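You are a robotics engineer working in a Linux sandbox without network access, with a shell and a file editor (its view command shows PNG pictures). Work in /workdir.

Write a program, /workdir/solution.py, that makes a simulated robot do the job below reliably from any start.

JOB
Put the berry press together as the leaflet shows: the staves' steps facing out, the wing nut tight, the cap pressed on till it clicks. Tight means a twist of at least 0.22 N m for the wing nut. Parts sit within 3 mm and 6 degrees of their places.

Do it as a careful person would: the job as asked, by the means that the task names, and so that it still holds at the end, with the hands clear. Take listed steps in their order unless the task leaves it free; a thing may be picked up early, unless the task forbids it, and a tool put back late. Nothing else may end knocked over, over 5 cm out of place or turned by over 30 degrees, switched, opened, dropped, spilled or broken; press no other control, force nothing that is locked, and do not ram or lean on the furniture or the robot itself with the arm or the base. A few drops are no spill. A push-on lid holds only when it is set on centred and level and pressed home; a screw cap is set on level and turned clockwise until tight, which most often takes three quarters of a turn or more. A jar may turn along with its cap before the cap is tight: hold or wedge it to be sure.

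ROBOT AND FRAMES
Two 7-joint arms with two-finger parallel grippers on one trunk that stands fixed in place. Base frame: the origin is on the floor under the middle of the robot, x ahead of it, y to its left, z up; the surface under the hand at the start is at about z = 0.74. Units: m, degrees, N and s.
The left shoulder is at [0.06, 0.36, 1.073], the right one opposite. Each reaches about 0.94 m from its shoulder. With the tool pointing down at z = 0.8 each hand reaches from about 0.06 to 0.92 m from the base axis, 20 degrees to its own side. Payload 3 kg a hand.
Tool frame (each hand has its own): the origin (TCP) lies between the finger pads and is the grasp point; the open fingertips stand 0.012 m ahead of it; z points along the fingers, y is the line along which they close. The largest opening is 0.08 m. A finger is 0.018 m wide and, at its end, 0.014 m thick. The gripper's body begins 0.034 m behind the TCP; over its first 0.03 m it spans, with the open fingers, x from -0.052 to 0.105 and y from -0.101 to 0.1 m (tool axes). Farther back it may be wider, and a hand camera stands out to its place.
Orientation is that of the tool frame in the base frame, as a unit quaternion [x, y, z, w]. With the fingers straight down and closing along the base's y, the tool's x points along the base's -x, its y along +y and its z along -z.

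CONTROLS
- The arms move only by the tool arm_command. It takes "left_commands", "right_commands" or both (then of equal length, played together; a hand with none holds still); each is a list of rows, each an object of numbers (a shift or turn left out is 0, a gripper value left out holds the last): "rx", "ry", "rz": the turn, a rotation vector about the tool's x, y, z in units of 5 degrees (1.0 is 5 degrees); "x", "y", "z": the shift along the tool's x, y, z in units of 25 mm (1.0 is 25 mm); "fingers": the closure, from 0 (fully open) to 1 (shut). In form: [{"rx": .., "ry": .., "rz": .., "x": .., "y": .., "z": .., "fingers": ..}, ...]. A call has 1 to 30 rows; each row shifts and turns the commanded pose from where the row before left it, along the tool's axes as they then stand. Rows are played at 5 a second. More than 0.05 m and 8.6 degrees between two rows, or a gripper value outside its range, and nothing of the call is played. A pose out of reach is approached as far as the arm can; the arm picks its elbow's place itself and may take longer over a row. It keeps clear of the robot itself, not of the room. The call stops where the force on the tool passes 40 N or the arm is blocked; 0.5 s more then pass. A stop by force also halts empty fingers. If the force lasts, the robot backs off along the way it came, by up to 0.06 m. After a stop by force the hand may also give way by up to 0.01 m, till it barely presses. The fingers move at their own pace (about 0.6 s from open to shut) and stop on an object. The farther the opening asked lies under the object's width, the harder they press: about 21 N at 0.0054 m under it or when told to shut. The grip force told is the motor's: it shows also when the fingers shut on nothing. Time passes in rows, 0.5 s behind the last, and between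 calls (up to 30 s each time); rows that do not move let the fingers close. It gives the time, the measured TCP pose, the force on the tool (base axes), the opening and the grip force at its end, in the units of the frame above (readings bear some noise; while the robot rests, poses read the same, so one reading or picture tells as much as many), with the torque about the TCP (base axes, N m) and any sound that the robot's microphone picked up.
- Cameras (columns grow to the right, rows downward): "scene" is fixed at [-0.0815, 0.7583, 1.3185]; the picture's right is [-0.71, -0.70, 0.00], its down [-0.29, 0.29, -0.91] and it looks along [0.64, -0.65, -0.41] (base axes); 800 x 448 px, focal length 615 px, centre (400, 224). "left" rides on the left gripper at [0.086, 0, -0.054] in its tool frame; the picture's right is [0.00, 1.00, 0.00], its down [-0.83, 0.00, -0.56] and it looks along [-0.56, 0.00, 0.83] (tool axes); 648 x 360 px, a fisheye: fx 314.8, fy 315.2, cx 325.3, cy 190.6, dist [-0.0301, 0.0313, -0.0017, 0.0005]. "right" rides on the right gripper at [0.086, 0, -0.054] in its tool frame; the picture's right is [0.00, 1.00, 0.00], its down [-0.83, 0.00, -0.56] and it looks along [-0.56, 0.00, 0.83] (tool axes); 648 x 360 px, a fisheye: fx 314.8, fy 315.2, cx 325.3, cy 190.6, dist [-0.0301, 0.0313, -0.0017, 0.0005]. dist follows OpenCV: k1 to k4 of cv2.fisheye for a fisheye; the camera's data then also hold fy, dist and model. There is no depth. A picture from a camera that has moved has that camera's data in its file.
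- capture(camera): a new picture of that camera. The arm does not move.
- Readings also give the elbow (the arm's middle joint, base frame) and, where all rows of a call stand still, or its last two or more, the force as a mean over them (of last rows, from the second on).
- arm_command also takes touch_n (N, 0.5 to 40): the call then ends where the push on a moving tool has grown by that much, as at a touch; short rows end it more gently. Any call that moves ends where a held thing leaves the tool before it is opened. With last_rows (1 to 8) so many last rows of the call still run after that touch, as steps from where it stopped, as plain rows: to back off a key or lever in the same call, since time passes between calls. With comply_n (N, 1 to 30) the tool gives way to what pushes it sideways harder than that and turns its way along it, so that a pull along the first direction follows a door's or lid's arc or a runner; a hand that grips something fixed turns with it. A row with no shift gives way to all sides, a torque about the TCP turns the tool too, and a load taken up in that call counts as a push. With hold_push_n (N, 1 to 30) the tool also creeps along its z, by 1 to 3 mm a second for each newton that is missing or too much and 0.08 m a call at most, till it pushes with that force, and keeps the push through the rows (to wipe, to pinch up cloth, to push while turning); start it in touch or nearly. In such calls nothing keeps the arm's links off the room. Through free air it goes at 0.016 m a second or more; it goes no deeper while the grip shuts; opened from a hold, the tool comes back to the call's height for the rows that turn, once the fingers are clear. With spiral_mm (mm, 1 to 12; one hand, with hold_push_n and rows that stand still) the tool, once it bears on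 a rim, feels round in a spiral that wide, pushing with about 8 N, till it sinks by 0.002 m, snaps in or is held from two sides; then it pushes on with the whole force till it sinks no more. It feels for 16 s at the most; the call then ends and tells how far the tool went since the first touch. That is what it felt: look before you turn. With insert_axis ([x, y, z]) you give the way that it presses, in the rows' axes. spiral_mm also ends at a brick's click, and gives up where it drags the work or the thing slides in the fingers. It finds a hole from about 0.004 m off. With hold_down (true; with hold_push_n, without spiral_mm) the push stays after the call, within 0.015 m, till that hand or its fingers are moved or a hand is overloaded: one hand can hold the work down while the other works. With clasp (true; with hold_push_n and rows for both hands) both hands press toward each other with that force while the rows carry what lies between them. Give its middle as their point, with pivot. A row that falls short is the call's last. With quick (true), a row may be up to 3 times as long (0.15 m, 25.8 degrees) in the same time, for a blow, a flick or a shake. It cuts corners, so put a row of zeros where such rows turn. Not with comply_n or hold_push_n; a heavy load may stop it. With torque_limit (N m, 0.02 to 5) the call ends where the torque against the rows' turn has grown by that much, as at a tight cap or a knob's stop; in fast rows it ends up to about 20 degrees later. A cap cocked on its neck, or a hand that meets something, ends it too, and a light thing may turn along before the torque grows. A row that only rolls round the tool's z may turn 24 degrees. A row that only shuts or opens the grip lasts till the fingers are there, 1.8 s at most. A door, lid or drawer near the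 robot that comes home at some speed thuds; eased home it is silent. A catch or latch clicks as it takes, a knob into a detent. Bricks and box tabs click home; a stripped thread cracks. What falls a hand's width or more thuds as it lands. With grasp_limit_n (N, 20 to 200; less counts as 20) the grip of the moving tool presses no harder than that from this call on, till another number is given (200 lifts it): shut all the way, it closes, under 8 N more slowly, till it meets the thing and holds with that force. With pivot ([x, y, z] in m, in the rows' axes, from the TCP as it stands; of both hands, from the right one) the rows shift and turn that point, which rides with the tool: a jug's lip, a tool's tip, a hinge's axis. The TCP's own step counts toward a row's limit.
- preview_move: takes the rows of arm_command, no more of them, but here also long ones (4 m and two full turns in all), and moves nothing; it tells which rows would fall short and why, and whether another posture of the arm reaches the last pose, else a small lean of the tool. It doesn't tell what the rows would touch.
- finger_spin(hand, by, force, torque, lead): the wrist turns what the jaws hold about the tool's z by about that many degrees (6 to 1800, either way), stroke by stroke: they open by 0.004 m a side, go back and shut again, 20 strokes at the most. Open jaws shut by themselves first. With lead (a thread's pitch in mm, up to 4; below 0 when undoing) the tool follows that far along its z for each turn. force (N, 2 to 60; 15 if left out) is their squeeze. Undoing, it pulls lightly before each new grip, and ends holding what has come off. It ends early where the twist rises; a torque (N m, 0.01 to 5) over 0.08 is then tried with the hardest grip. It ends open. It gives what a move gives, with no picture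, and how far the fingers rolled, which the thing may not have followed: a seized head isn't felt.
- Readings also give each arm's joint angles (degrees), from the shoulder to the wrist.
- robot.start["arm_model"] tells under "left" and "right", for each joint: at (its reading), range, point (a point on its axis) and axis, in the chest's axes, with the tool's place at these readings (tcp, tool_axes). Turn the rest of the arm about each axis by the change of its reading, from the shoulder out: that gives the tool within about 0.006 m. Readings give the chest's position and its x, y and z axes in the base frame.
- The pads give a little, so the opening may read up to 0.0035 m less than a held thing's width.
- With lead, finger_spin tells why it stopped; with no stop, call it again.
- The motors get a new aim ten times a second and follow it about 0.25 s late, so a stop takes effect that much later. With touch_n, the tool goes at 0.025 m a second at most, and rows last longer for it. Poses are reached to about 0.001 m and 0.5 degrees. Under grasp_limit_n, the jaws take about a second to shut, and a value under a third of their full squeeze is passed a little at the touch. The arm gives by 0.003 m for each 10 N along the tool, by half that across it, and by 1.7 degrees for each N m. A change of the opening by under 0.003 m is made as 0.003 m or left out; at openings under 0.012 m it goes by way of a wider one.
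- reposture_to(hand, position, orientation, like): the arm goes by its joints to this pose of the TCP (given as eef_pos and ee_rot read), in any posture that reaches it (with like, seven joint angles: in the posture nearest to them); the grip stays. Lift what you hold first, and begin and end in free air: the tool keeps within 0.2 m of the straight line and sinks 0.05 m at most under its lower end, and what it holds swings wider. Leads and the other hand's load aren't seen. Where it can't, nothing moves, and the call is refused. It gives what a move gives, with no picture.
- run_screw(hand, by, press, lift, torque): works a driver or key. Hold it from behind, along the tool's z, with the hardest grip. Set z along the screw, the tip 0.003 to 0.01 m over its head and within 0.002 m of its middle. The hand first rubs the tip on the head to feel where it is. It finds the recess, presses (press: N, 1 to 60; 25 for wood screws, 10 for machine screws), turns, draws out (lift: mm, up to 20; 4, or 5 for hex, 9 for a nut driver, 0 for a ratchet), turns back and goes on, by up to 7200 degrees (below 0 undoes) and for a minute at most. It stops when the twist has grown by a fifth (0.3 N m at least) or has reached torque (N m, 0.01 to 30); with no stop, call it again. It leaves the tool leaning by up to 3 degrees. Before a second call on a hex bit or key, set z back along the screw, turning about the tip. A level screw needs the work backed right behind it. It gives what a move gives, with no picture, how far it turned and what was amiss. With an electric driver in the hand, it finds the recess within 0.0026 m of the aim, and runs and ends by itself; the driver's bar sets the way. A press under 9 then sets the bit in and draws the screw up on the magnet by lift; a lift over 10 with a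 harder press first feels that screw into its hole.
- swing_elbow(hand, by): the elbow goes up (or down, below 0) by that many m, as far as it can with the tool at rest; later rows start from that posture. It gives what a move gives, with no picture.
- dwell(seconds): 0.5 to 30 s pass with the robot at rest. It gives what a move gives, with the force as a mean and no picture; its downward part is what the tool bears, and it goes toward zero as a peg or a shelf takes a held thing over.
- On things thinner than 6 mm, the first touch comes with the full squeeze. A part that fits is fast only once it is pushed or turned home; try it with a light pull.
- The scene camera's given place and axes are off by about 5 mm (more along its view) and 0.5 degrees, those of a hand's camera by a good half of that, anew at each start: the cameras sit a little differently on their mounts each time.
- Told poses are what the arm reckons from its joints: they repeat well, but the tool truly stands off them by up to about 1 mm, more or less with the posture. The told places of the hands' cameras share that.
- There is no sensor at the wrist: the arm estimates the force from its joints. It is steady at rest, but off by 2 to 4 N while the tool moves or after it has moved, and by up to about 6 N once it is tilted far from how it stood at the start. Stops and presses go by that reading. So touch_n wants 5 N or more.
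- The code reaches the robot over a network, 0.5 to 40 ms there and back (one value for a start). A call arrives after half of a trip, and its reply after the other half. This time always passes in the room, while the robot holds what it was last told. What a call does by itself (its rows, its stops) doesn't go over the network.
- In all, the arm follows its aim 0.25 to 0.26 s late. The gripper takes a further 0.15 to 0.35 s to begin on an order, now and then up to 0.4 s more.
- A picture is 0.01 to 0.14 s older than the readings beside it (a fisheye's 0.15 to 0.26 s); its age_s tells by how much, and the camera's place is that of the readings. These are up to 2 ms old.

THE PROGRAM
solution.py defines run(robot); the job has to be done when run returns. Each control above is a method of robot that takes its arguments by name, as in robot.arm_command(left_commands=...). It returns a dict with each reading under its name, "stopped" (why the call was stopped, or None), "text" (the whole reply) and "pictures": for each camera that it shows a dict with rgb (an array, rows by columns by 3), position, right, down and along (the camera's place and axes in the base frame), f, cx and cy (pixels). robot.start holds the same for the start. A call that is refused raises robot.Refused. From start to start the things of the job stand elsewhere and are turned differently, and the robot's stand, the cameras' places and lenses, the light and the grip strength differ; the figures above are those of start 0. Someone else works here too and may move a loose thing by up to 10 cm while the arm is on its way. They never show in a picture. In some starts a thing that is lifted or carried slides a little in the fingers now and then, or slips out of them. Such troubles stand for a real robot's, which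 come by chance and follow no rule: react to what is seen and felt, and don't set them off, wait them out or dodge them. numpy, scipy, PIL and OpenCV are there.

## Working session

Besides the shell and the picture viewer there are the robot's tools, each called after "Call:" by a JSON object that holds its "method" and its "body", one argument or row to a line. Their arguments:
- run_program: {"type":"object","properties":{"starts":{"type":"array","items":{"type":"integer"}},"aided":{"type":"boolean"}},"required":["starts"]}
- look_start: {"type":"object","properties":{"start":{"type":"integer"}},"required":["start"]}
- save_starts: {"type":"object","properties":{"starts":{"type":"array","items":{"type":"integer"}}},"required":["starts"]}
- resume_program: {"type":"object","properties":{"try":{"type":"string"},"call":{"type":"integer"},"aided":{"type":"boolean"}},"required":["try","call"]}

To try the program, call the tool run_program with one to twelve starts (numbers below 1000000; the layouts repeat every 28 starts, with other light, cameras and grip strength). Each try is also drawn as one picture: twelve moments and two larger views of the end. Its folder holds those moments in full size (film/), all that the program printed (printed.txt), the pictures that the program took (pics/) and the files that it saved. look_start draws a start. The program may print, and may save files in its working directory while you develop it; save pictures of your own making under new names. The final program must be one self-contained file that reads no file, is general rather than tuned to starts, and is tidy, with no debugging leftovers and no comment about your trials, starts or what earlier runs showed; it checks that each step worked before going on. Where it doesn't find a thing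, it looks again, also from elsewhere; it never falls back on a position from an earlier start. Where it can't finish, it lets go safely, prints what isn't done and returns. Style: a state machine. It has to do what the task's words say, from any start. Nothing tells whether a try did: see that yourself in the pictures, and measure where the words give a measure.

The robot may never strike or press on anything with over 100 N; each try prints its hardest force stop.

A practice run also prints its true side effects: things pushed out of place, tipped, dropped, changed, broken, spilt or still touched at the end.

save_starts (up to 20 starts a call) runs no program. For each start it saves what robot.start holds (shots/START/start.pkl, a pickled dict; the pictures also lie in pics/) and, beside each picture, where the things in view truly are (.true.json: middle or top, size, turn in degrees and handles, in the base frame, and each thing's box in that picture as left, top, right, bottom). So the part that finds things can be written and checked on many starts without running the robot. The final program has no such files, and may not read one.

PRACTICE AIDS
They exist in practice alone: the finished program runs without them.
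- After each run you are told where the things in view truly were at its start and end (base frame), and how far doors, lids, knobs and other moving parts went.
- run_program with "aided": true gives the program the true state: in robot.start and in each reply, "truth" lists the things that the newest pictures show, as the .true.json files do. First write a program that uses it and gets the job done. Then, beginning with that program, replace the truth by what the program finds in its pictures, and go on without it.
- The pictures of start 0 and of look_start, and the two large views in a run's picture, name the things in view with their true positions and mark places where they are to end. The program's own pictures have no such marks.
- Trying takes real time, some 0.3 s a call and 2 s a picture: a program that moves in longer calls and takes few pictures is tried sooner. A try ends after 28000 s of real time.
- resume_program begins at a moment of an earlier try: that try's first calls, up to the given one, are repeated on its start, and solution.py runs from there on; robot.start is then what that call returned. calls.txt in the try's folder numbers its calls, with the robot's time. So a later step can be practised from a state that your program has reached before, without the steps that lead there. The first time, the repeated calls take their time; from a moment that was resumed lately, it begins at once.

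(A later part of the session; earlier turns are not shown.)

View /workdir/ends_final.png

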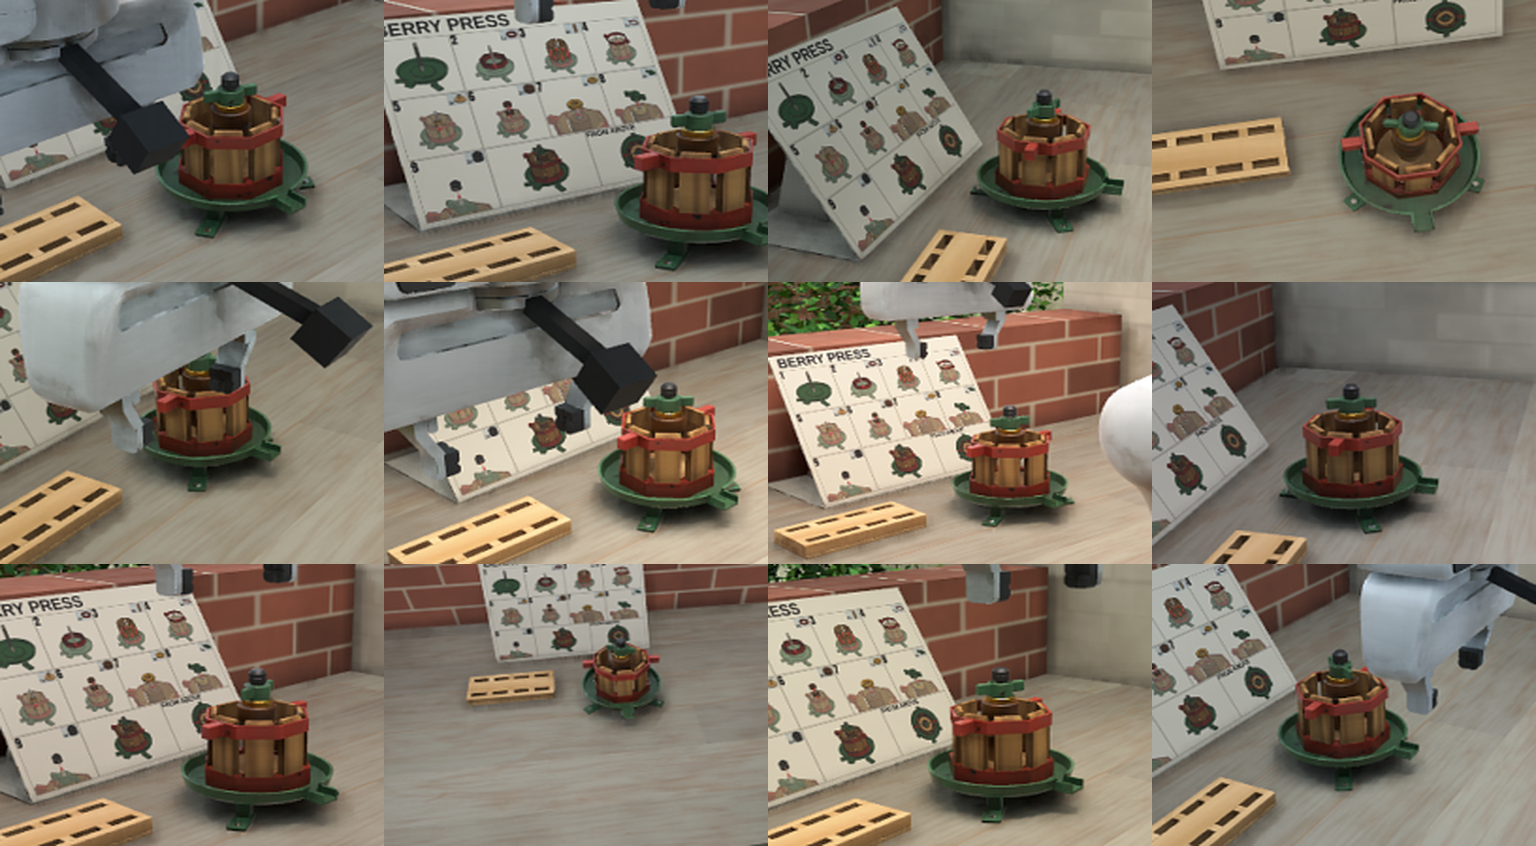

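```bash
cd /workdir; sed -n 1560,1640p solution.py; echo ...; sed -n 1930,2035p solution.py; for d in runs/039_start* runs/040_start*; do echo "$d: $(cmp -s $d/solution.py solution.py && echo same) | $(tr '\n' ';' < $d/printed.txt)"; done
```

```text
MOST_STROKES = 40
HARD = 7.0
VIEWING = 75 * MM
WELL_IN = 14 * MM
FREE_FALL = 9 * MM  # the highest that a part is let go over the bench
TRIES = np.array([(0, 0), (0, 0), (2, 0), (-2, 0), (0, 2), (0, -2), (4, 0), (-4, 0)]) * MM
PITCH = 2 * MM
NUT_TIGHT_Z = TABLE_Z + 151 * MM
NEARLY_DOWN = 4 * MM
WINGS, WING_SPAN = 13 * MM * UP, 68 * MM
TWIST_NM = 0.45


class Job:
    """The state machine. Each state is a method that returns the next one; a mishap leads to recover."""

    def __init__(self, robot):
        self.robot = robot
        self.arms = [Arm(robot, "left"), Arm(robot, "right")]
        self.arm, self.base, self.trip = self.arms[0], None, None
        self.fixed, self.seated, self.loose = [], [], []
        self.views, self.doubts, self.tried, self.hardness = [], [], [], {}
        self.mishaps = self.trips = self.searches = self.misses = self.strokes = 0
        self.stalled = self.tight = self.clicked = False

    def run(self):
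        state = self.locate
        while state:
            try:
                state = state()
            except (Mishap, self.robot.Refused) as mishap:
                print(f"{state.__name__}: {mishap}")
                self.mishaps += 1
                if self.mishaps < MOST_MISHAPS:
                    state = self.recover
                else:
                    state = self.finish if self.mishaps < MOST_MISHAPS + 2 else None
        undone = [f"{kind.name} not on" for kind in self.wanting]
        undone += ["wing nut not tight"] * (not self.tight) + ["cap not clicked home"] * (not self.clicked)
        print("NOT DONE: " + ", ".join(undone) if undone else "The press is together.")

    # ------------------------------------------------------------ what is known

    @property
    def things(self):
        return [*self.fixed, *self.seated, *self.loose]

    @property
    def room(self):
        return Room(self.things)

    @property
    def wanting(self):
        """The parts still to go on, in the leaflet's order."""
        kinds = list(LEAFLET_ORDER)
        for thing in self.seated:
            kinds.remove(thing.kind)
        return kinds

    @property
    def choices(self):
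        """How many ways to weigh for a trip: more of them while nothing gets onto the press."""
        return 6 + 2 * len(self.tried)

    def engage(self, arm):
        """Makes an arm the one at work, with the other out of its way."""
        for other in without(self.arms, arm):
            self.arm = other
            other.park(self.room)
        self.arm = arm
        if abs(arm.joints[2]) > 35:
            arm.park(self.room)

    def look_from(self, arm, poses):
        self.engage(arm)
        views, room = [], self.room
        for where in map(arm.within_reach, poses):
            if find_route(arm.chain, arm.joints, arm.tool, where, room, FULL_OPENING):
                arm.travel(where, room, FULL_OPENING)
                views.append(arm.look())
        if not views:
...
    def hover_over(self, point, yaw=0.0):
        """Brings the better placed hand, open and upright, over a point; returns its pose at the point."""
        tools = {arm: pose(point, tool_axes(arm.middle_yaw(point) + yaw)) for arm in self.arms}
        self.engage(min(self.arms, key=lambda arm: arm.chain.strain(tools[arm][None])[0] - 0.3 * (arm is self.arm)))
        self.arm.travel(tools[self.arm], self.room, FULL_OPENING, over=60 * MM)
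        return tools[self.arm]

    def see_nut(self, yaws):
        """Notes the height and the yaw at which a view shows the nut; returns whether it does."""
        nut = self.seated[-1]
        guesses = [Thing(NUT, nut.where @ flat_pose(0, 0, 0, yaw)) for yaw in yaws]
        seen = best_fit(guesses, [self.arm.look()], without(self.things, nut), ON_SPINDLE)
        if seen.agreement > DOUBTED:
            nut.where = flat_pose(*self.base.where[:2, 3], seen.where[2, 3], yaw_of(seen.where))
        return seen.agreement > DOUBTED

    def straddle_nut(self):
        """Finds the nut's wings from above, and sets the open fingers beside them."""
        tool = self.hover_over(apply(self.seated[-1].where, WINGS))
        if not self.see_nut(range(0, 180, 15)):
            raise Mishap("the wing nut isn't seen on the spindle")
        if self.arm.feel_down(tool) > 3 * MM:
            raise Mishap("the hand met something over the wing nut")
        return self.turn_nut

    def turn_nut(self):
        """One clockwise stroke of about half a turn. The nut is tight when it is down and stalls twice running."""
        arm, nut = self.arm, self.seated[-1]
        self.strokes += 1
        if self.strokes > MOST_STROKES:
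            return self.finish
        gap, point = nut.where[2, 3] - NUT_TIGHT_Z, apply(nut.where, WINGS)
        middle = arm.middle_yaw(point)
        first = middle - 60 + (yaw_of(nut.where) + 90 - middle + 60) % 180
        arm.play(rolling(arm.tool[:3, 3], point, arm.yaw_near(middle), first, 8), rest=1)
        arm.set_fingers(0)
        if arm.opening < WING_SPAN - 5 * MM:
            arm.set_fingers(FULL_OPENING)
            return self.straddle_nut
        start = point - 2 * MM * UP * (gap > 9 * MM)  # a push, so that the thread takes
        end = start - PITCH * (first - middle + 90) / 360 * UP
        stalled = arm.twist(rolling(start, end, first, middle - 90, 8 if gap > NEARLY_DOWN else 3.5), TWIST_NM)
        turned_by, slid_off = first - arm.yaw_near(middle), arm.opening < WING_SPAN - 5 * MM
        arm.set_fingers(FULL_OPENING)
        nut.where = nut.where @ flat_pose(0, 0, -PITCH * turned_by / 360, -turned_by)
        self.tight = self.stalled and stalled and gap < NEARLY_DOWN and turned_by < 45
        self.stalled = stalled
        if self.tight:
            arm.rise(45 * MM)
            return self.choose
        return self.turn_nut if not slid_off and self.see_nut([0]) else self.straddle_nut

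    def press_cap(self):
        """Presses the cap with the shut fingertips, harder each time, till it clicks."""
        cap = self.seated[-1]
        touch = self.hover_over(apply(cap.where, 30 * MM * UP))
        arm = self.arm
        arm.set_fingers(0)
        for force in (22, 30, 36, 40):
            arm.feel_down(raised(touch, 4 * MM))
            arm.play(path_between(arm.aim, raised(touch, -40 * MM), step=2.5 * MM), touch_n=force)
            self.clicked = bool(re.search("snap|click", str(arm.reading.get("heard"))))
            arm.rise(touch[2, 3] + 15 * MM - arm.tool[2, 3])
            if self.clicked:
                return self.choose
        self.mishaps += 5
        raise Mishap("the cap didn't click")

    # ------------------------------------------------------------ states: setbacks and the end

    def recover(self):
        """Sets a held part down on the bench; with empty hands, looks at everything again."""
        arm, trip = self.arm, self.trip
        arm.holding = arm.holding and arm.opening > trip.grip.width - 5 * MM
        if not arm.holding:
            if 5 * MM < arm.opening < FULL_OPENING - 3 * MM:
                arm.set_fingers(min(arm.opening + 6 * MM, FULL_OPENING))
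            if not find_route(arm.chain, arm.joints, arm.tool, arm.home, self.room, FULL_OPENING):
                arm.back_off(30 * MM, 30 * MM)
            return self.survey if self.base else self.locate
        trip.goal, self.misses = self.bench_goal(trip.thing), 0
        target = best_place(arm, self.room, trip.grip, trip.goal)[1]
        if target is None:
            return self.put_back
        trip.target = trip.goal.poses[target]
        return self.carry

    def put_back(self):
        """Lets the held part go where it was taken from."""
        arm, trip = self.arm, self.trip
        arm.travel(trip.pick, self.room, trip.grip.width, trip.load)
        arm.feel_down(raised(trip.pick, MM))
        arm.set_fingers(trip.grip.opening)
        arm.rise(0.0, trip.grip.lead)
        return self.survey

    def finish(self):
        """Lets go and takes both hands clear."""
        if self.arm.holding:
            self.put_back()
        for arm in (self.arm, *without(self.arms, self.arm)):
            arm.park(self.room)


def run(robot):
    Job(robot).run()
runs/039_start200: same | grasp: the fingers didn't close on the socket ring;The press is together.;
runs/039_start201: same | carry: the part slipped out of the fingers;carry: the part slipped out of the fingers;The press is together.;
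runs/039_start202: same | carry: the part slipped out of the fingers;The press is together.;
runs/039_start203: same | The press is together.;
runs/039_start204: same | insert: the stave has slid too far in the fingers;carry: the part slipped out of the fingers;The press is together.;
runs/039_start205: same | The press is together.;
runs/040_start206: same | grasp: the fingers didn't close on the top hoop;The press is together.;
runs/040_start207: same | The press is together.;
runs/040_start208: same | The press is together.;
runs/040_start209: same | reach_down: the hand met something over the spacer;The press is together.;
runs/040_start210: same | The press is together.;
runs/040_start211: same | carry: the part slipped out of the fingers;carry: the part slipped out of the fingers;The press is together.;
```

Call:
{"method": "run_program", "body": {
  "starts": [212,213,214,215,216,217,218,219]
}}

```text
start 212: the program ran to its end; ended at 931 s after 376 calls; force stops 0; side effects: none; picture: runs/041_start212/film.png
truly, at the start (base frame, m): socket ring middle [0.441, -0.28, 0.752], turned 22.0 degrees; oak stave middle [0.873, 0.231, 0.787], turned 146.0 degrees; oak stave middle [0.386, 0.137, 0.787], turned 15.0 degrees; oak stave middle [0.619, 0.268, 0.787], turned -111.0 degrees; oak stave middle [0.555, 0.077, 0.787], turned 164.0 degrees; oak stave middle [0.833, 0.087, 0.787], turned -98.0 degrees; oak stave middle [0.642, 0.065, 0.787], turned -3.0 degrees; oak stave middle [0.765, -0.013, 0.787], turned 120.0 degrees; oak stave middle [0.847, -0.098, 0.787], turned -13.0 degrees; top hoop middle [0.758, -0.324, 0.749], turned -17.0 degrees; pressing plate middle [0.517, -0.031, 0.766], turned 36.0 degrees; spacer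 block middle [0.676, 0.386, 0.752], turned -112.0 degrees; spacer block middle [0.611, 0.167, 0.752], turned 90.0 degrees; thrust washer middle [0.462, -0.407, 0.744], turned 124.0 degrees; wing nut middle [0.629, -0.597, 0.75], turned -16.0 degrees; spindle cap middle [0.785, -0.481, 0.749], turned -153.0 degrees
truly, at the end (base frame, m): socket ring middle [0.68, -0.1, 0.787], turned 90.0 degrees; oak stave middle [0.64, -0.061, 0.826], turned 136.0 degrees; oak stave middle [0.719, -0.061, 0.826], turned 45.0 degrees; oak stave middle [0.719, -0.139, 0.826], turned -45.0 degrees; oak stave middle [0.624, -0.101, 0.826], turned -180.0 degrees; oak stave middle [0.641, -0.14, 0.826], turned -135.0 degrees; oak stave middle [0.68, -0.156, 0.826], turned -90.0 degrees; oak stave middle [0.679, -0.045, 0.826], turned 90.0 degrees; oak stave middle [0.735, -0.1, 0.826], turned 0.0 degrees; top hoop middle [0.68, -0.1, 0.861], turned 90.0 degrees; pressing plate middle [0.68, -0.101, 0.809], turned 15.0 degrees; spacer block middle [0.68, -0.101, 0.871], turned -152.0 degrees; spacer block middle [0.68, -0.101, 0.847], turned 75.0 degrees; thrust washer middle [0.68, -0.1, 0.887], turned 138.0 degrees; wing nut middle [0.68, -0.1, 0.901], turned 66.0 degrees; spindle cap middle [0.68, -0.1, 0.922], turned -119.0 degrees
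The press is together.

start 213: the program ran to its end; ended at 988 s after 414 calls; force stops 0; side effects: none; picture: runs/041_start213/film.png
truly, at the start (base frame, m): socket ring middle [0.611, -0.197, 0.752], turned -68.0 degrees; oak stave middle [0.806, 0.044, 0.787], turned -97.0 degrees; oak stave middle [0.75, 0.45, 0.787], turned 104.0 degrees; oak stave middle [0.833, 0.175, 0.787], turned -109.0 degrees; oak stave middle [0.512, 0.302, 0.787], turned 45.0 degrees; oak stave middle [0.581, 0.427, 0.787], turned -130.0 degrees; oak stave middle [0.901, 0.386, 0.787], turned 161.0 degrees; oak stave middle [0.475, 0.027, 0.787], turned -154.0 degrees; oak stave middle [0.797, -0.073, 0.787], turned -27.0 degrees; top hoop middle [0.796, -0.287, 0.749], turned -86.0 degrees; pressing plate middle [0.606, 0.23, 0.766], turned -166.0 degrees; spacer block middle [0.579, 0.494, 0.752], turned -51.0 degrees; spacer block middle [0.625, 0.339, 0.752], turned -114.0 degrees; thrust washer middle [0.581, -0.374, 0.744], turned 174.0 degrees; wing nut middle [0.815, -0.432, 0.75], turned 86.0 degrees; spindle cap middle [0.44, -0.152, 0.749], turned -57.0 degrees
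truly, at the end (base frame, m): socket ring middle [0.679, 0.0, 0.787], turned -45.0 degrees; oak stave middle [0.679, -0.055, 0.826], turned -90.0 degrees; oak stave middle [0.719, 0.039, 0.826], turned 45.0 degrees; oak stave middle [0.735, 0.0, 0.826], turned 0.0 degrees; oak stave middle [0.719, -0.039, 0.826], turned -45.0 degrees; oak stave middle [0.68, 0.056, 0.826], turned 90.0 degrees; oak stave middle [0.64, 0.04, 0.826], turned 135.0 degrees; oak stave middle [0.624, 0.0, 0.826], turned -180.0 degrees; oak stave middle [0.64, -0.039, 0.826], turned -135.0 degrees; top hoop middle [0.679, -0.001, 0.861], turned -90.0 degrees; pressing plate middle [0.681, 0.0, 0.809], turned 177.0 degrees; spacer block middle [0.68, 0.0, 0.847], turned -90.0 degrees; spacer block middle [0.68, 0.001, 0.871], turned -154.0 degrees; thrust washer middle [0.68, 0.0, 0.887], turned -170.0 degrees; wing nut middle [0.68, 0.0, 0.901], turned 75.0 degrees; spindle cap middle [0.68, 0.0, 0.922], turned -27.0 degrees
carry: the part slipped out of the fingers
The press is together.

start 214: the program ran to its end; ended at 1035 s after 422 calls; force stops 0; side effects: none; picture: runs/041_start214/film.png
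truly, at the start (base frame, m): socket ring middle [0.458, -0.195, 0.752], turned 56.0 degrees; oak stave middle [0.859, 0.226, 0.787], turned -16.0 degrees; oak stave middle [0.765, 0.374, 0.787], turned 148.0 degrees; oak stave middle [0.52, 0.011, 0.787], turned 135.0 degrees; oak stave middle [0.779, -0.131, 0.787], turned 156.0 degrees; oak stave middle [0.842, 0.024, 0.787], turned 6.0 degrees; oak stave middle [0.539, 0.295, 0.787], turned -63.0 degrees; oak stave middle [0.52, 0.063, 0.787], turned 138.0 degrees; oak stave middle [0.71, 0.353, 0.787], turned -43.0 degrees; top hoop middle [0.742, -0.298, 0.749], turned 75.0 degrees; pressing plate middle [0.602, 0.175, 0.766], turned 54.0 degrees; spacer block middle [0.786, -0.022, 0.752], turned 149.0 degrees; spacer block middle [0.625, 0.348, 0.752], turned -3.0 degrees; thrust washer middle [0.766, -0.584, 0.744], turned 24.0 degrees; wing nut middle [0.457, -0.509, 0.75], turned 131.0 degrees; spindle cap middle [0.695, -0.446, 0.749], turned 7.0 degrees
truly, at the end (base frame, m): socket ring middle [0.68, -0.1, 0.787], turned 91.0 degrees; oak stave middle [0.624, -0.101, 0.826], turned -179.0 degrees; oak stave middle [0.719, -0.06, 0.826], turned 46.0 degrees; oak stave middle [0.736, -0.099, 0.826], turned 1.0 degrees; oak stave middle [0.679, -0.045, 0.826], turned 91.0 degrees; oak stave middle [0.681, -0.156, 0.826], turned -89.0 degrees; oak stave middle [0.642, -0.14, 0.826], turned -134.0 degrees; oak stave middle [0.64, -0.062, 0.826], turned 136.0 degrees; oak stave middle [0.72, -0.138, 0.826], turned -44.0 degrees; top hoop middle [0.681, -0.101, 0.861], turned 90.0 degrees; pressing plate middle [0.68, -0.1, 0.809], turned 36.0 degrees; spacer block middle [0.68, -0.1, 0.847], turned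 153.0 degrees; spacer block middle [0.68, -0.1, 0.871], turned -33.0 degrees; thrust washer middle [0.68, -0.1, 0.887], turned 38.0 degrees; wing nut middle [0.68, -0.1, 0.901], turned -118.0 degrees; spindle cap middle [0.68, -0.1, 0.924], turned 38.0 degrees
The press is together.

start 215: the program ran to its end; ended at 1811 s after 841 calls; force stops 0; side effects: none; picture: runs/041_start215/film.png
truly, at the start (base frame, m): socket ring middle [0.403, -0.038, 0.752], turned 130.0 degrees; oak stave middle [0.602, 0.145, 0.787], turned 171.0 degrees; oak stave middle [0.62, 0.475, 0.787], turned 15.0 degrees; oak stave middle [0.563, 0.082, 0.787], turned -47.0 degrees; oak stave middle [0.639, 0.422, 0.787], turned -21.0 degrees; oak stave middle [0.8, 0.189, 0.787], turned 70.0 degrees; oak stave middle [0.763, 0.146, 0.787], turned -59.0 degrees; oak stave middle [0.56, -0.04, 0.787], turned 168.0 degrees; oak stave middle [0.623, 0.337, 0.787], turned -100.0 degrees; top hoop middle [0.756, -0.14, 0.749], turned -4.0 degrees; pressing plate middle [0.48, 0.214, 0.766], turned -11.0 degrees; spacer block middle [0.587, 0.262, 0.752], turned 70.0 degrees; spacer block middle [0.929, 0.381, 0.752], turned -57.0 degrees; thrust washer middle [0.759, -0.269, 0.744], turned 87.0 degrees; wing nut middle [0.69, -0.36, 0.75], turned 88.0 degrees; spindle cap middle [0.603, -0.327, 0.749], turned 69.0 degrees
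truly, at the end (base frame, m): socket ring middle [0.481, 0.417, 0.752], turned -105.0 degrees; oak stave middle [0.467, 0.363, 0.792], turned -105.0 degrees; oak stave middle [0.453, 0.465, 0.791], turned 120.0 degrees; oak stave middle [0.529, 0.445, 0.792], turned 30.0 degrees; oak stave middle [0.708, 0.021, 0.788], turned 110.0 degrees; oak stave middle [0.405, 0.026, 0.757], turned 1.0 degrees; oak stave middle [0.535, 0.402, 0.792], turned -15.0 degrees; oak stave middle [0.427, 0.431, 0.791], turned 165.0 degrees; oak stave middle [0.496, 0.471, 0.791], turned 75.0 degrees; top hoop middle [0.481, -0.173, 0.749], turned 30.0 degrees; pressing plate middle [0.48, 0.214, 0.766], turned -11.0 degrees; spacer block middle [0.587, 0.262, 0.752], turned 70.0 degrees; spacer block middle [0.929, 0.381, 0.752], turned -57.0 degrees; thrust washer middle [0.759, -0.269, 0.744], turned 87.0 degrees; wing nut middle [0.69, -0.36, 0.75], turned 88.0 degrees; spindle cap middle [0.603, -0.327, 0.749], turned 69.0 degrees
carry: the part slipped out of the fingers
carry: the part slipped out of the fingers
choose: no stave can be taken
try_again: the stave won't go in
try_again: the stave won't go in
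try_again: the stave won't go in
try_again: the stave won't go in
try_again: the stave won't go in
try_again: the stave won't go in
try_again: the stave won't go in
carry: the part slipped out of the fingers
approach: the socket ring isn't seen where it was
take_stock: not seen: socket ring
choose: no socket ring can be taken
choose: no socket ring can be taken
choose: no socket ring can be taken
NOT DONE: socket ring not on, stave not on, stave not on, stave not on, stave not on, stave not on, stave not on, stave not on, stave not on, top hoop not on, pressing plate not on, spacer not on, spacer not on, washer not on, wing nut not on, cap not on, wing nut not tight, cap not clicked home

start 216: the program ran to its end; ended at 1015 s after 416 calls; force stops 0; side effects: none; picture: runs/041_start216/film.png
truly, at the start (base frame, m): socket ring middle [0.465, -0.338, 0.752], turned -130.0 degrees; oak stave middle [0.474, 0.384, 0.787], turned -176.0 degrees; oak stave middle [0.826, 0.21, 0.787], turned -60.0 degrees; oak stave middle [0.565, 0.189, 0.787], turned -10.0 degrees; oak stave middle [0.636, 0.223, 0.787], turned -42.0 degrees; oak stave middle [0.585, 0.101, 0.787], turned 47.0 degrees; oak stave middle [0.69, 0.356, 0.787], turned 83.0 degrees; oak stave middle [0.862, 0.281, 0.787], turned 161.0 degrees; oak stave middle [0.768, 0.023, 0.787], turned -114.0 degrees; top hoop middle [0.779, -0.231, 0.749], turned 97.0 degrees; pressing plate middle [0.526, -0.02, 0.766], turned 173.0 degrees; spacer block middle [0.523, 0.103, 0.752], turned 12.0 degrees; spacer block middle [0.4, 0.22, 0.752], turned -87.0 degrees; thrust washer middle [0.477, -0.134, 0.744], turned -58.0 degrees; wing nut middle [0.621, -0.217, 0.75], turned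 -35.0 degrees; spindle cap middle [0.647, -0.447, 0.749], turned -80.0 degrees
truly, at the end (base frame, m): socket ring middle [0.68, -0.05, 0.787], turned -90.0 degrees; oak stave middle [0.624, -0.051, 0.826], turned -180.0 degrees; oak stave middle [0.719, -0.089, 0.826], turned -45.0 degrees; oak stave middle [0.735, -0.049, 0.826], turned 0.0 degrees; oak stave middle [0.641, -0.089, 0.826], turned -135.0 degrees; oak stave middle [0.719, -0.01, 0.826], turned 45.0 degrees; oak stave middle [0.64, -0.011, 0.826], turned 135.0 degrees; oak stave middle [0.679, 0.006, 0.826], turned 90.0 degrees; oak stave middle [0.68, -0.105, 0.826], turned -90.0 degrees; top hoop middle [0.679, -0.05, 0.861], turned 90.0 degrees; pressing plate middle [0.68, -0.05, 0.809], turned 151.0 degrees; spacer block middle [0.68, -0.05, 0.871], turned 16.0 degrees; spacer block middle [0.68, -0.05, 0.847], turned -88.0 degrees; thrust washer middle [0.68, -0.049, 0.887], turned -43.0 degrees; wing nut middle [0.68, -0.05, 0.901], turned -85.0 degrees; spindle cap middle [0.68, -0.05, 0.924], turned -34.0 degrees
grasp: the fingers didn't close on the socket ring
The press is together.

start 217: the program ran to its end; ended at 1215 s after 519 calls; force stops 0; side effects: none; picture: runs/041_start217/film.png
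truly, at the start (base frame, m): socket ring middle [0.647, -0.46, 0.752], turned -62.0 degrees; oak stave middle [0.563, 0.355, 0.787], turned 95.0 degrees; oak stave middle [0.843, 0.279, 0.787], turned -81.0 degrees; oak stave middle [0.813, 0.084, 0.787], turned 42.0 degrees; oak stave middle [0.949, 0.337, 0.787], turned 179.0 degrees; oak stave middle [0.738, 0.129, 0.787], turned 92.0 degrees; oak stave middle [0.827, 0.161, 0.787], turned 17.0 degrees; oak stave middle [0.42, 0.161, 0.787], turned 15.0 degrees; oak stave middle [0.477, 0.058, 0.787], turned -1.0 degrees; top hoop middle [0.663, -0.157, 0.749], turned 16.0 degrees; pressing plate middle [0.599, 0.163, 0.766], turned 80.0 degrees; spacer block middle [0.605, 0.301, 0.752], turned 96.0 degrees; spacer block middle [0.498, 0.485, 0.752], turned -11.0 degrees; thrust washer middle [0.691, -0.305, 0.744], turned 67.0 degrees; wing nut middle [0.524, -0.292, 0.75], turned 32.0 degrees; spindle cap middle [0.511, -0.109, 0.749], turned -102.0 degrees
truly, at the end (base frame, m): socket ring middle [0.68, 0.0, 0.787], turned -1.0 degrees; oak stave middle [0.641, 0.04, 0.826], turned 134.0 degrees; oak stave middle [0.625, 0.001, 0.826], turned 179.0 degrees; oak stave middle [0.68, -0.054, 0.827], turned -91.0 degrees; oak stave middle [0.681, 0.056, 0.826], turned 89.0 degrees; oak stave middle [0.64, -0.038, 0.827], turned -136.0 degrees; oak stave middle [0.735, 0.0, 0.827], turned 0.0 degrees; oak stave middle [0.72, 0.039, 0.826], turned 44.0 degrees; oak stave middle [0.718, -0.038, 0.827], turned -45.0 degrees; top hoop middle [0.679, 0.003, 0.861], turned 90.0 degrees; pressing plate middle [0.68, 0.0, 0.809], turned 75.0 degrees; spacer block middle [0.68, -0.001, 0.871], turned 63.0 degrees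; spacer block middle [0.68, -0.001, 0.847], turned -43.0 degrees; thrust washer middle [0.68, 0.001, 0.887], turned 81.0 degrees; wing nut middle [0.68, 0.0, 0.901], turned -159.0 degrees; spindle cap middle [0.68, 0.0, 0.922], turned -116.0 degrees
carry: the part slipped out of the fingers
carry: the part slipped out of the fingers
The press is together.

start 218: the program ran to its end; ended at 911 s after 364 calls; force stops 0; side effects: none; picture: runs/041_start218/film.png
truly, at the start (base frame, m): socket ring middle [0.446, -0.179, 0.752], turned -114.0 degrees; oak stave middle [0.459, 0.162, 0.787], turned -89.0 degrees; oak stave middle [0.814, -0.033, 0.787], turned -172.0 degrees; oak stave middle [0.481, 0.202, 0.787], turned -136.0 degrees; oak stave middle [0.826, 0.066, 0.787], turned -33.0 degrees; oak stave middle [0.82, 0.122, 0.787], turned -98.0 degrees; oak stave middle [0.497, 0.353, 0.787], turned -175.0 degrees; oak stave middle [0.766, 0.42, 0.787], turned 12.0 degrees; oak stave middle [0.59, 0.356, 0.787], turned 53.0 degrees; top hoop middle [0.889, -0.323, 0.749], turned 169.0 degrees; pressing plate middle [0.59, 0.202, 0.766], turned 111.0 degrees; spacer block middle [0.877, 0.349, 0.752], turned -155.0 degrees; spacer block middle [0.583, 0.474, 0.752], turned -142.0 degrees; thrust washer middle [0.534, -0.328, 0.744], turned -167.0 degrees; wing nut middle [0.685, -0.248, 0.75], turned 175.0 degrees; spindle cap middle [0.663, -0.352, 0.749], turned 7.0 degrees
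truly, at the end (base frame, m): socket ring middle [0.68, 0.0, 0.787], turned -90.0 degrees; oak stave middle [0.719, 0.039, 0.826], turned 45.0 degrees; oak stave middle [0.68, 0.056, 0.826], turned 90.0 degrees; oak stave middle [0.719, -0.039, 0.826], turned -45.0 degrees; oak stave middle [0.735, 0.0, 0.826], turned 0.0 degrees; oak stave middle [0.68, -0.055, 0.826], turned -90.0 degrees; oak stave middle [0.641, 0.04, 0.826], turned 135.0 degrees; oak stave middle [0.64, -0.039, 0.826], turned -135.0 degrees; oak stave middle [0.624, 0.001, 0.826], turned 180.0 degrees; top hoop middle [0.679, 0.0, 0.861], turned -90.0 degrees; pressing plate middle [0.679, 0.0, 0.809], turned 91.0 degrees; spacer block middle [0.68, 0.0, 0.847], turned 161.0 degrees; spacer block middle [0.679, 0.0, 0.871], turned -173.0 degrees; thrust washer middle [0.68, 0.0, 0.887], turned -166.0 degrees; wing nut middle [0.68, 0.0, 0.901], turned -108.0 degrees; spindle cap middle [0.68, 0.0, 0.922], turned 40.0 degrees
The press is together.

start 219: the program ran to its end; ended at 999 s after 408 calls; force stops 0; side effects: none; picture: runs/041_start219/film.png
truly, at the start (base frame, m): socket ring middle [0.511, -0.106, 0.752], turned -14.0 degrees; oak stave middle [0.783, 0.496, 0.787], turned 62.0 degrees; oak stave middle [0.411, 0.299, 0.787], turned 116.0 degrees; oak stave middle [0.891, 0.358, 0.787], turned 75.0 degrees; oak stave middle [0.59, 0.332, 0.787], turned -71.0 degrees; oak stave middle [0.839, 0.291, 0.787], turned 118.0 degrees; oak stave middle [0.807, 0.169, 0.787], turned 40.0 degrees; oak stave middle [0.732, 0.176, 0.787], turned -91.0 degrees; oak stave middle [0.797, 0.111, 0.787], turned 157.0 degrees; top hoop middle [0.854,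 -0.311, 0.749], turned 33.0 degrees; pressing plate middle [0.507, 0.044, 0.766], turned 98.0 degrees; spacer block middle [0.506, 0.473, 0.752], turned 111.0 degrees; spacer block middle [0.57, 0.159, 0.752], turned 110.0 degrees; thrust washer middle [0.689, -0.328, 0.744], turned -74.0 degrees; wing nut middle [0.502, -0.323, 0.75], turned -21.0 degrees; spindle cap middle [0.79, -0.072, 0.749], turned -147.0 degrees
truly, at the end (base frame, m): socket ring middle [0.68, 0.049, 0.787], turned 45.0 degrees; oak stave middle [0.719, 0.01, 0.826], turned -45.0 degrees; oak stave middle [0.64, 0.088, 0.826], turned 135.0 degrees; oak stave middle [0.719, 0.089, 0.826], turned 45.0 degrees; oak stave middle [0.735, 0.05, 0.826], turned 0.0 degrees; oak stave middle [0.624, 0.049, 0.826], turned -179.0 degrees; oak stave middle [0.68, 0.105, 0.826], turned 91.0 degrees; oak stave middle [0.68, -0.006, 0.826], turned -90.0 degrees; oak stave middle [0.641, 0.01, 0.826], turned -135.0 degrees; top hoop middle [0.68, 0.049, 0.861], turned 90.0 degrees; pressing plate middle [0.68, 0.05, 0.809], turned 108.0 degrees; spacer block middle [0.68, 0.05, 0.847], turned 81.0 degrees; spacer block middle [0.68, 0.051, 0.871], turned 114.0 degrees; thrust washer middle [0.68, 0.049, 0.887], turned -59.0 degrees; wing nut middle [0.68, 0.05, 0.901], turned 70.0 degrees; spindle cap middle [0.68, 0.05, 0.922], turned -160.0 degrees
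reach_down: the hand met something over the socket ring
The press is together.
```

View /workdir/runs/041_start215/film.png

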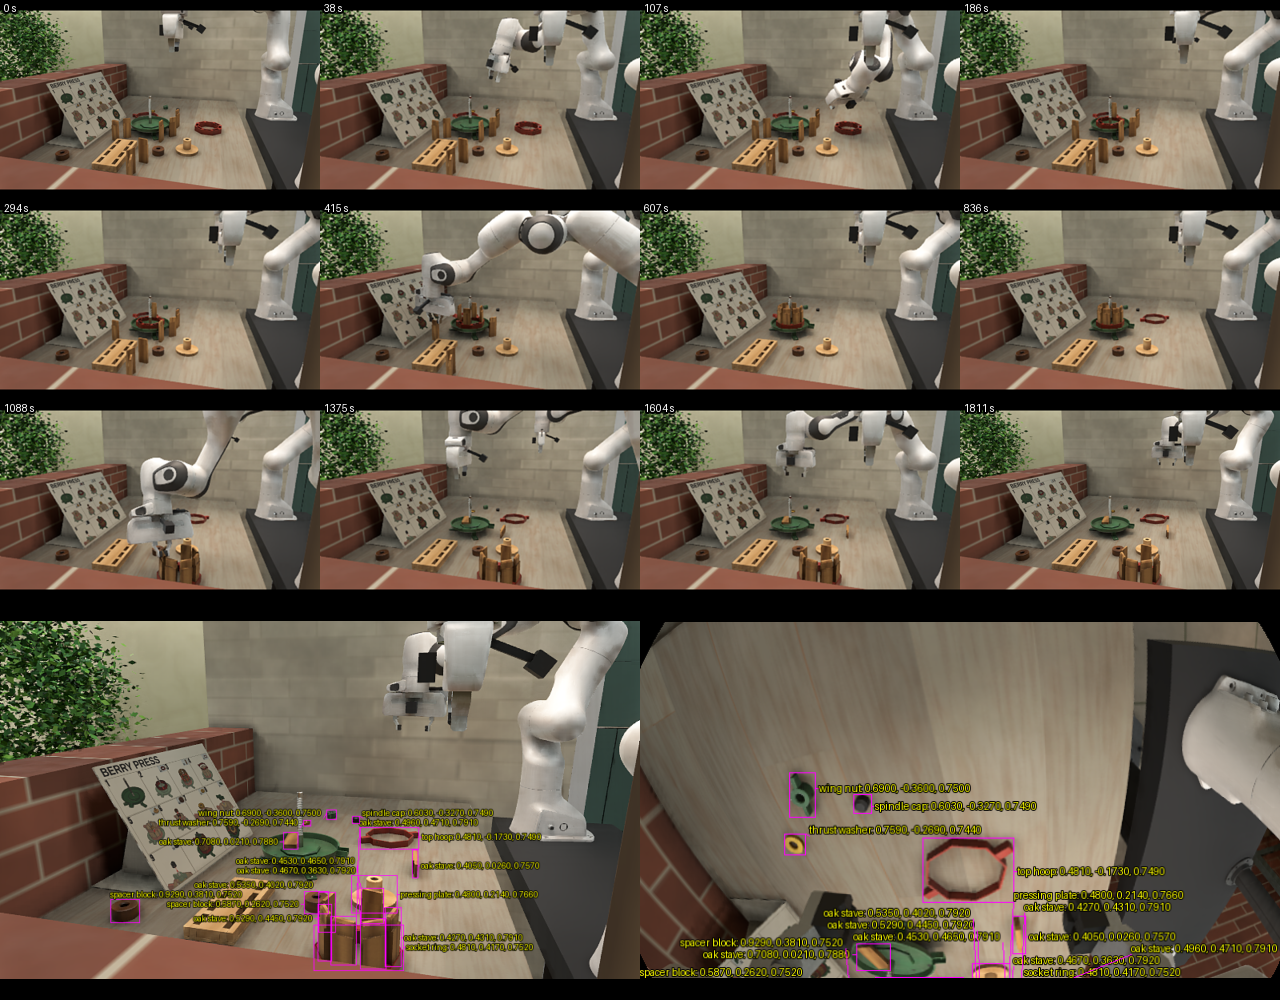

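```bash
cd /workdir; ls runs/041_start215 runs/041_start215/film; ls runs/041_start215/pics | wc -l; wc -l src/*; cat build.sh; cat devwrap.py; cat res.py; cat rec.py | head -60
```

```text
runs/041_start215:
calls.txt
film
film.png
pics
printed.txt
solution.py

runs/041_start215/film:
00_0s.png
01_38s.png
02_107s.png
03_186s.png
04_294s.png
05_415s.png
06_607s.png
07_836s.png
08_1088s.png
09_1375s.png
10_1604s.png
11_1811s.png
666
    96 src/a_head.py
   105 src/b_shape.py
   120 src/c_chain.py
   108 src/d_kinds.py
   270 src/e_view.py
   204 src/f_find.py
   104 src/g_room.py
   328 src/h_plan.py
   154 src/i_arm.py
   544 src/j_job.py
  2033 total
#!/bin/bash
# usage: build.sh [dev]
cd /workdir
python - "$1" <<'P'
import glob,sys,ast
s="\n\n\n".join(open(f).read().strip("\n") for f in sorted(glob.glob("src/*.py")))+"\n"
if sys.argv[1]=="dev": s='import os; os.environ["OPENBLAS_NUM_THREADS"]="1"\n'+s+open("devwrap.py").read()
ast.parse(s); open("solution.py","w").write(s)
P

# ---- development wrapper (not part of the final program)
import pickle as _pk, time as _tm, os as _os
np.set_printoptions(suppress=True, precision=1, linewidth=250)
_NAME={RING:'socket ring',STAVE:'oak stave',HOOP:'top hoop',PLATE:'pressing plate',SPACER:'spacer block',WASHER:'thrust washer',NUT:'wing nut',CAP:'spindle cap'}
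class _L: f=None; truth=[]; clock=0; n=0
def _log(*a): print(*a,file=_L.f,flush=True)
def _terr(t):
    c=[x for x in _L.truth if x['name']==_NAME.get(t.kind)]
    if not c: return '(no truth)'
    x=min(c,key=lambda x:norm(np.array(x['centre'])-t.middle)); e=(t.middle-x['centre'])*1000
    dy=wrap(yaw_of(t.where)-x['yaw'],360/t.kind.fold) if t.kind.fold<20 else 0
    return f"e{e} dy{dy:.0f} tilt{tilt_of(t.where):.0f}/{x['tilt']} true{np.array(x['centre'])*1000}"
class _Rec:
    def __init__(s,robot): s.r=robot; s.start=robot.start; s.Refused=robot.Refused; s.f=open('rec.pkl','wb'); s.keep('start',{},robot.start)
    def keep(s,name,kw,r):
        d=dict(r); d['pictures']={k:{a:b for a,b in p.items() if a!='rgb'} for k,p in r.get('pictures',{}).items()}; _pk.dump((name,kw,d),s.f); s.f.flush()
    def __getattr__(s,name):
        def call(**kw):
            _L.n+=1
            try: r=getattr(s.r,name)(**kw)
            except s.Refused as e: s.keep(name,kw,{'refused':str(e)}); raise
            s.keep(name,kw,r); _note(name,kw,r); return r
        return call
def _note(name,kw,r):
    if name=='capture': _L.truth=r.get('truth') or []; _L.pic={a:b for a,b in r['pictures'][kw['camera']].items() if a!='rgb'}; return
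    _L.clock=r['clock']; h=kw.get('hand') or ('left' if 'left_commands' in kw else 'right')
    if r['stopped'] or r.get('heard'):
        _log('    #',_L.n,(r['stopped'] or '').split(':',1)[-1][:45],r.get('heard',''),np.array(r[h+'_eef_pos'])*1000,'F',r[h+'_wrist_force'],'T',r[h+'_torque'],'op',r[h+'_opening'])
_in_hand,_is_seated=in_hand,is_seated
def in_hand(load,view,others):
    h=_in_hand(load,view,others); x=Thing(load.kind,view.tool@load.where); F=turn('z',yaw_of(view.tool))
    c=[t for t in _L.truth if t['name']==_NAME.get(load.kind)]; msg=''
    if c:
        t=min(c,key=lambda t:norm(np.array(t['centre'])-x.middle)); tr=(t['centre']-x.middle)@F*1000; e=(h.middle-t['centre'])@F*1000
        dy=wrap(yaw_of(h.where)-t['yaw'],360/h.kind.fold) if h.kind.fold<20 else 0; tt=min(t['tilt'],180-t['tilt'])
        msg=f"true slide{tr} tilt{tt}/{tilt_of(x.where):.0f} err{e} dy{dy:.0f}"+(' SLIDE' if norm(tr)>3.2 or abs(tt-tilt_of(x.where))>3 else '')+(' ERR' if norm(e)>3.2 else '')
    _log(f'    #{_L.n} {_L.state[:3]} in_hand a{h.agreement:.2f} seen{(h.middle-x.middle)@F*1000} {angle_between(h.where,x.where):.0f}',msg); return h
def is_seated(thing,views,others):
    r=_is_seated(thing,views,others); s=best_fit([thing],views,others,IN_SEAT)
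    _log(f'    #{_L.n} seated {thing.kind.name} {bool(r)} a{s.agreement:.2f} sh{s.shown:.2f} d{(s.middle-thing.middle)*1000} {angle_between(s.where,thing.where):.1f}',_terr(thing)); return r
_look=Arm.look
def look(a):
    v=_look(a); J=_L.job; p=J.trip; S=lambda x:[(t.kind.name,t.where) for t in x]
    _pk.dump(dict(n=_L.n,side=a.side,state=_L.state,mount=a.camera.mount,bench=a.camera.bench,tool=a.tool,opening=a.opening,fixed=S(J.fixed),seated=S(J.seated),loose=S(J.loose),truth=_L.truth,pic=_L.pic,
        trip=p and dict(kind=p.thing.kind.name,where=p.thing.where,hold=p.grip.tool,target=p.target,pick=p.pick,on_press=bool(p.goal and p.goal.on_press),width=p.grip.width)),_L.cases); _L.cases.flush(); return v
Arm.look=look
def _wrap(name):
    f=getattr(Job,name)
    def g(J):
        t0=_tm.process_time(); _L.job=J; _L.state=name
        try: r=f(J)
        except Exception as e: _log(f'{name} #{_L.n} t{_L.clock} FAILED {type(e).__name__} {e}'); raise
        finally:
            if name in('take_stock','choose'): _pk.dump([[(t.kind.name,t.where) for t in x] for x in(J.fixed,J.seated,J.loose)],open(f'world_{_L.n:03d}.pkl','wb'))
        p=J.trip; x=''
        if name=='choose' and r.__name__=='approach':
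            g=p.grip; x=f"{p.thing.kind.name}{' DRAG' if not p.goal else '' if p.goal.on_press else ' STAGE'} {p.thing.middle*1000} {p.arm.side} w{g.width*1000:.0f} l{180-tilt_of(g.tool):.0f} z{g.tool[2,3]*1000:.0f} c{p.cost:.1f} cpu{_tm.process_time()-t0:.1f}"
        if name=='approach': x=_terr(p.thing)+f' h{(J.arm.tool[2,3]-p.pick[2,3])*1000:.0f}'
        if name=='grasp': x=f'op{J.arm.opening*1000:.1f}'
        if name=='take_stock': x=' '.join(f'{t.kind.name[:4]}:{t.agreement:.2f}'+('' if t.on_bench and t.upright else f'({t.middle*1000} tilt{tilt_of(t.where):.0f})') for t in J.loose)
        if name=='locate': x=f'{J.base.where[:3,3]*1000} {yaw_of(J.base.where):.1f} a{J.base.agreement:.2f} leaf{(J.fixed[1].where[:3,3]-J.base.where[:3,3])*1000}'
        if name in('turn_nut','straddle_nut'): x=_terr(J.seated[-1])+f' stalled{J.stalled} {r.__name__}'
        if x or name in('survey','drag','recover','try_again','finish','press_cap'): _log(('' if name=='choose' else '  ')+f'{name} #{_L.n} t{_L.clock}',x)
        return r
    g.__name__=name; setattr(Job,name,g)
for _n in 'locate survey take_stock choose approach reach_down drag grasp carry line_up insert try_again let_go check straddle_nut turn_nut press_cap recover put_back finish'.split(): _wrap(_n)
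def run(robot):
    _L.f=open('log.txt','w'); _L.cases=open('cases.pkl','wb'); t=_tm.time()
    Job(_Rec(robot)).run(); _log('real',round(_tm.time()-t),'cpu',round(_tm.process_time()),'clock',_L.clock)
# python res.py RUN:n ... >> solution.py   (n: a world_n file; resume at the last arm_command up to n)
import sys,pickle,base64,io,contextlib
exec(open('lib.py').read())
from rec import rec
D={}
for a in sys.argv[1:]:
    run_,n=a.split(':'); n=int(n); R=rec(run_); C=cases(run_)
    k=max(i for i in range(n+1) if R[i][0]=='arm_command'); print('resume',run_,k,file=sys.stderr)
    D[round(R[k][2]['clock'])]=dict(model=R[0][2]['arm_model'],W=[[(a,w.tolist()) for a,w in x] for x in pickle.load(open(f'runs/{run_}/world_{n:03d}.pkl','rb'))],
        cam={c.side:(c.mount.tolist(),None if c.bench is None else np.array(c.bench).tolist()) for c in C if c.n<=n})
print('\n_D=',repr(D))
print('''
def run(robot):
    _L.f=open('log.txt','w'); _L.cases=open('cases.pkl','wb'); d=_D[min(_D,key=lambda t:abs(t-robot.start['clock']))]
    robot.start.setdefault('arm_model',d['model']); J=Job(_Rec(robot)); K={k.name:k for k in (BASE,RACK,LEAFLET,WALLS,*GRIPS)}
    J.fixed,J.seated,J.loose=[[Thing(K[a],np.array(w)) for a,w in x] for x in d['W']]; J.base=J.fixed[0]
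    for a in J.arms: a.camera.mount=np.array(d['cam'][a.side][0]); a.camera.bench=np.array(d['cam'][a.side][1])
    J.arm=max(J.arms,key=lambda a:norm(a.tool[:3,3]-a.home[:3,3])); J.locate=J.survey
    if 'UNTIL' in globals():
        ch=J.choose
        def choose(): return J.finish if UNTIL(J) else ch()
        J.choose=choose
    J.run()
''')
import pickle,sys,numpy as np
from scipy.spatial.transform import Rotation
def rec(run):
    out=[]; f=open(f'/workdir/runs/{run}/rec.pkl','rb')
    try:
        while True: out.append(pickle.load(f))
    except EOFError: return out
if __name__=='__main__':
    np.set_printoptions(suppress=True,precision=1,linewidth=250)
    R=rec(sys.argv[1])
    for n in range(int(sys.argv[2]),int(sys.argv[3])+1):
        name,kw,r=R[n]
        if name=='capture':
            t=[(x['centre'],x['yaw'],x['tilt']) for x in r.get('truth') or [] if len(sys.argv)>4 and sys.argv[4] in x['name']]; print(n,'capture',t); continue
        if 'refused' in r: print(n,r); continue
        h=kw.get('hand') or ('left' if 'left_commands' in kw else 'right'); rows=kw.get(h+'_commands',[])
        M=Rotation.from_quat(r[h+'_ee_rot']).as_matrix()
        print(n,h[0],r['clock'],len(rows),{k:v for k,v in kw.items() if k in('touch_n','torque_limit')},rows[0].get('fingers','') if rows else name,np.array(r[h+'_eef_pos'])*1000,f'yaw{np.degrees(np.arctan2(-M[1,0],-M[0,0])):.0f} lean{np.degrees(np.arccos(-M[2,2])):.1f}','op',r[h+'_opening'],'F',r[h+'_wrist_force'],'Tz',r[h+'_torque'][2],np.array(r[h+'_joint angles']).astype(int),(r['stopped'] or '')[:70],r.get('heard',''))
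```

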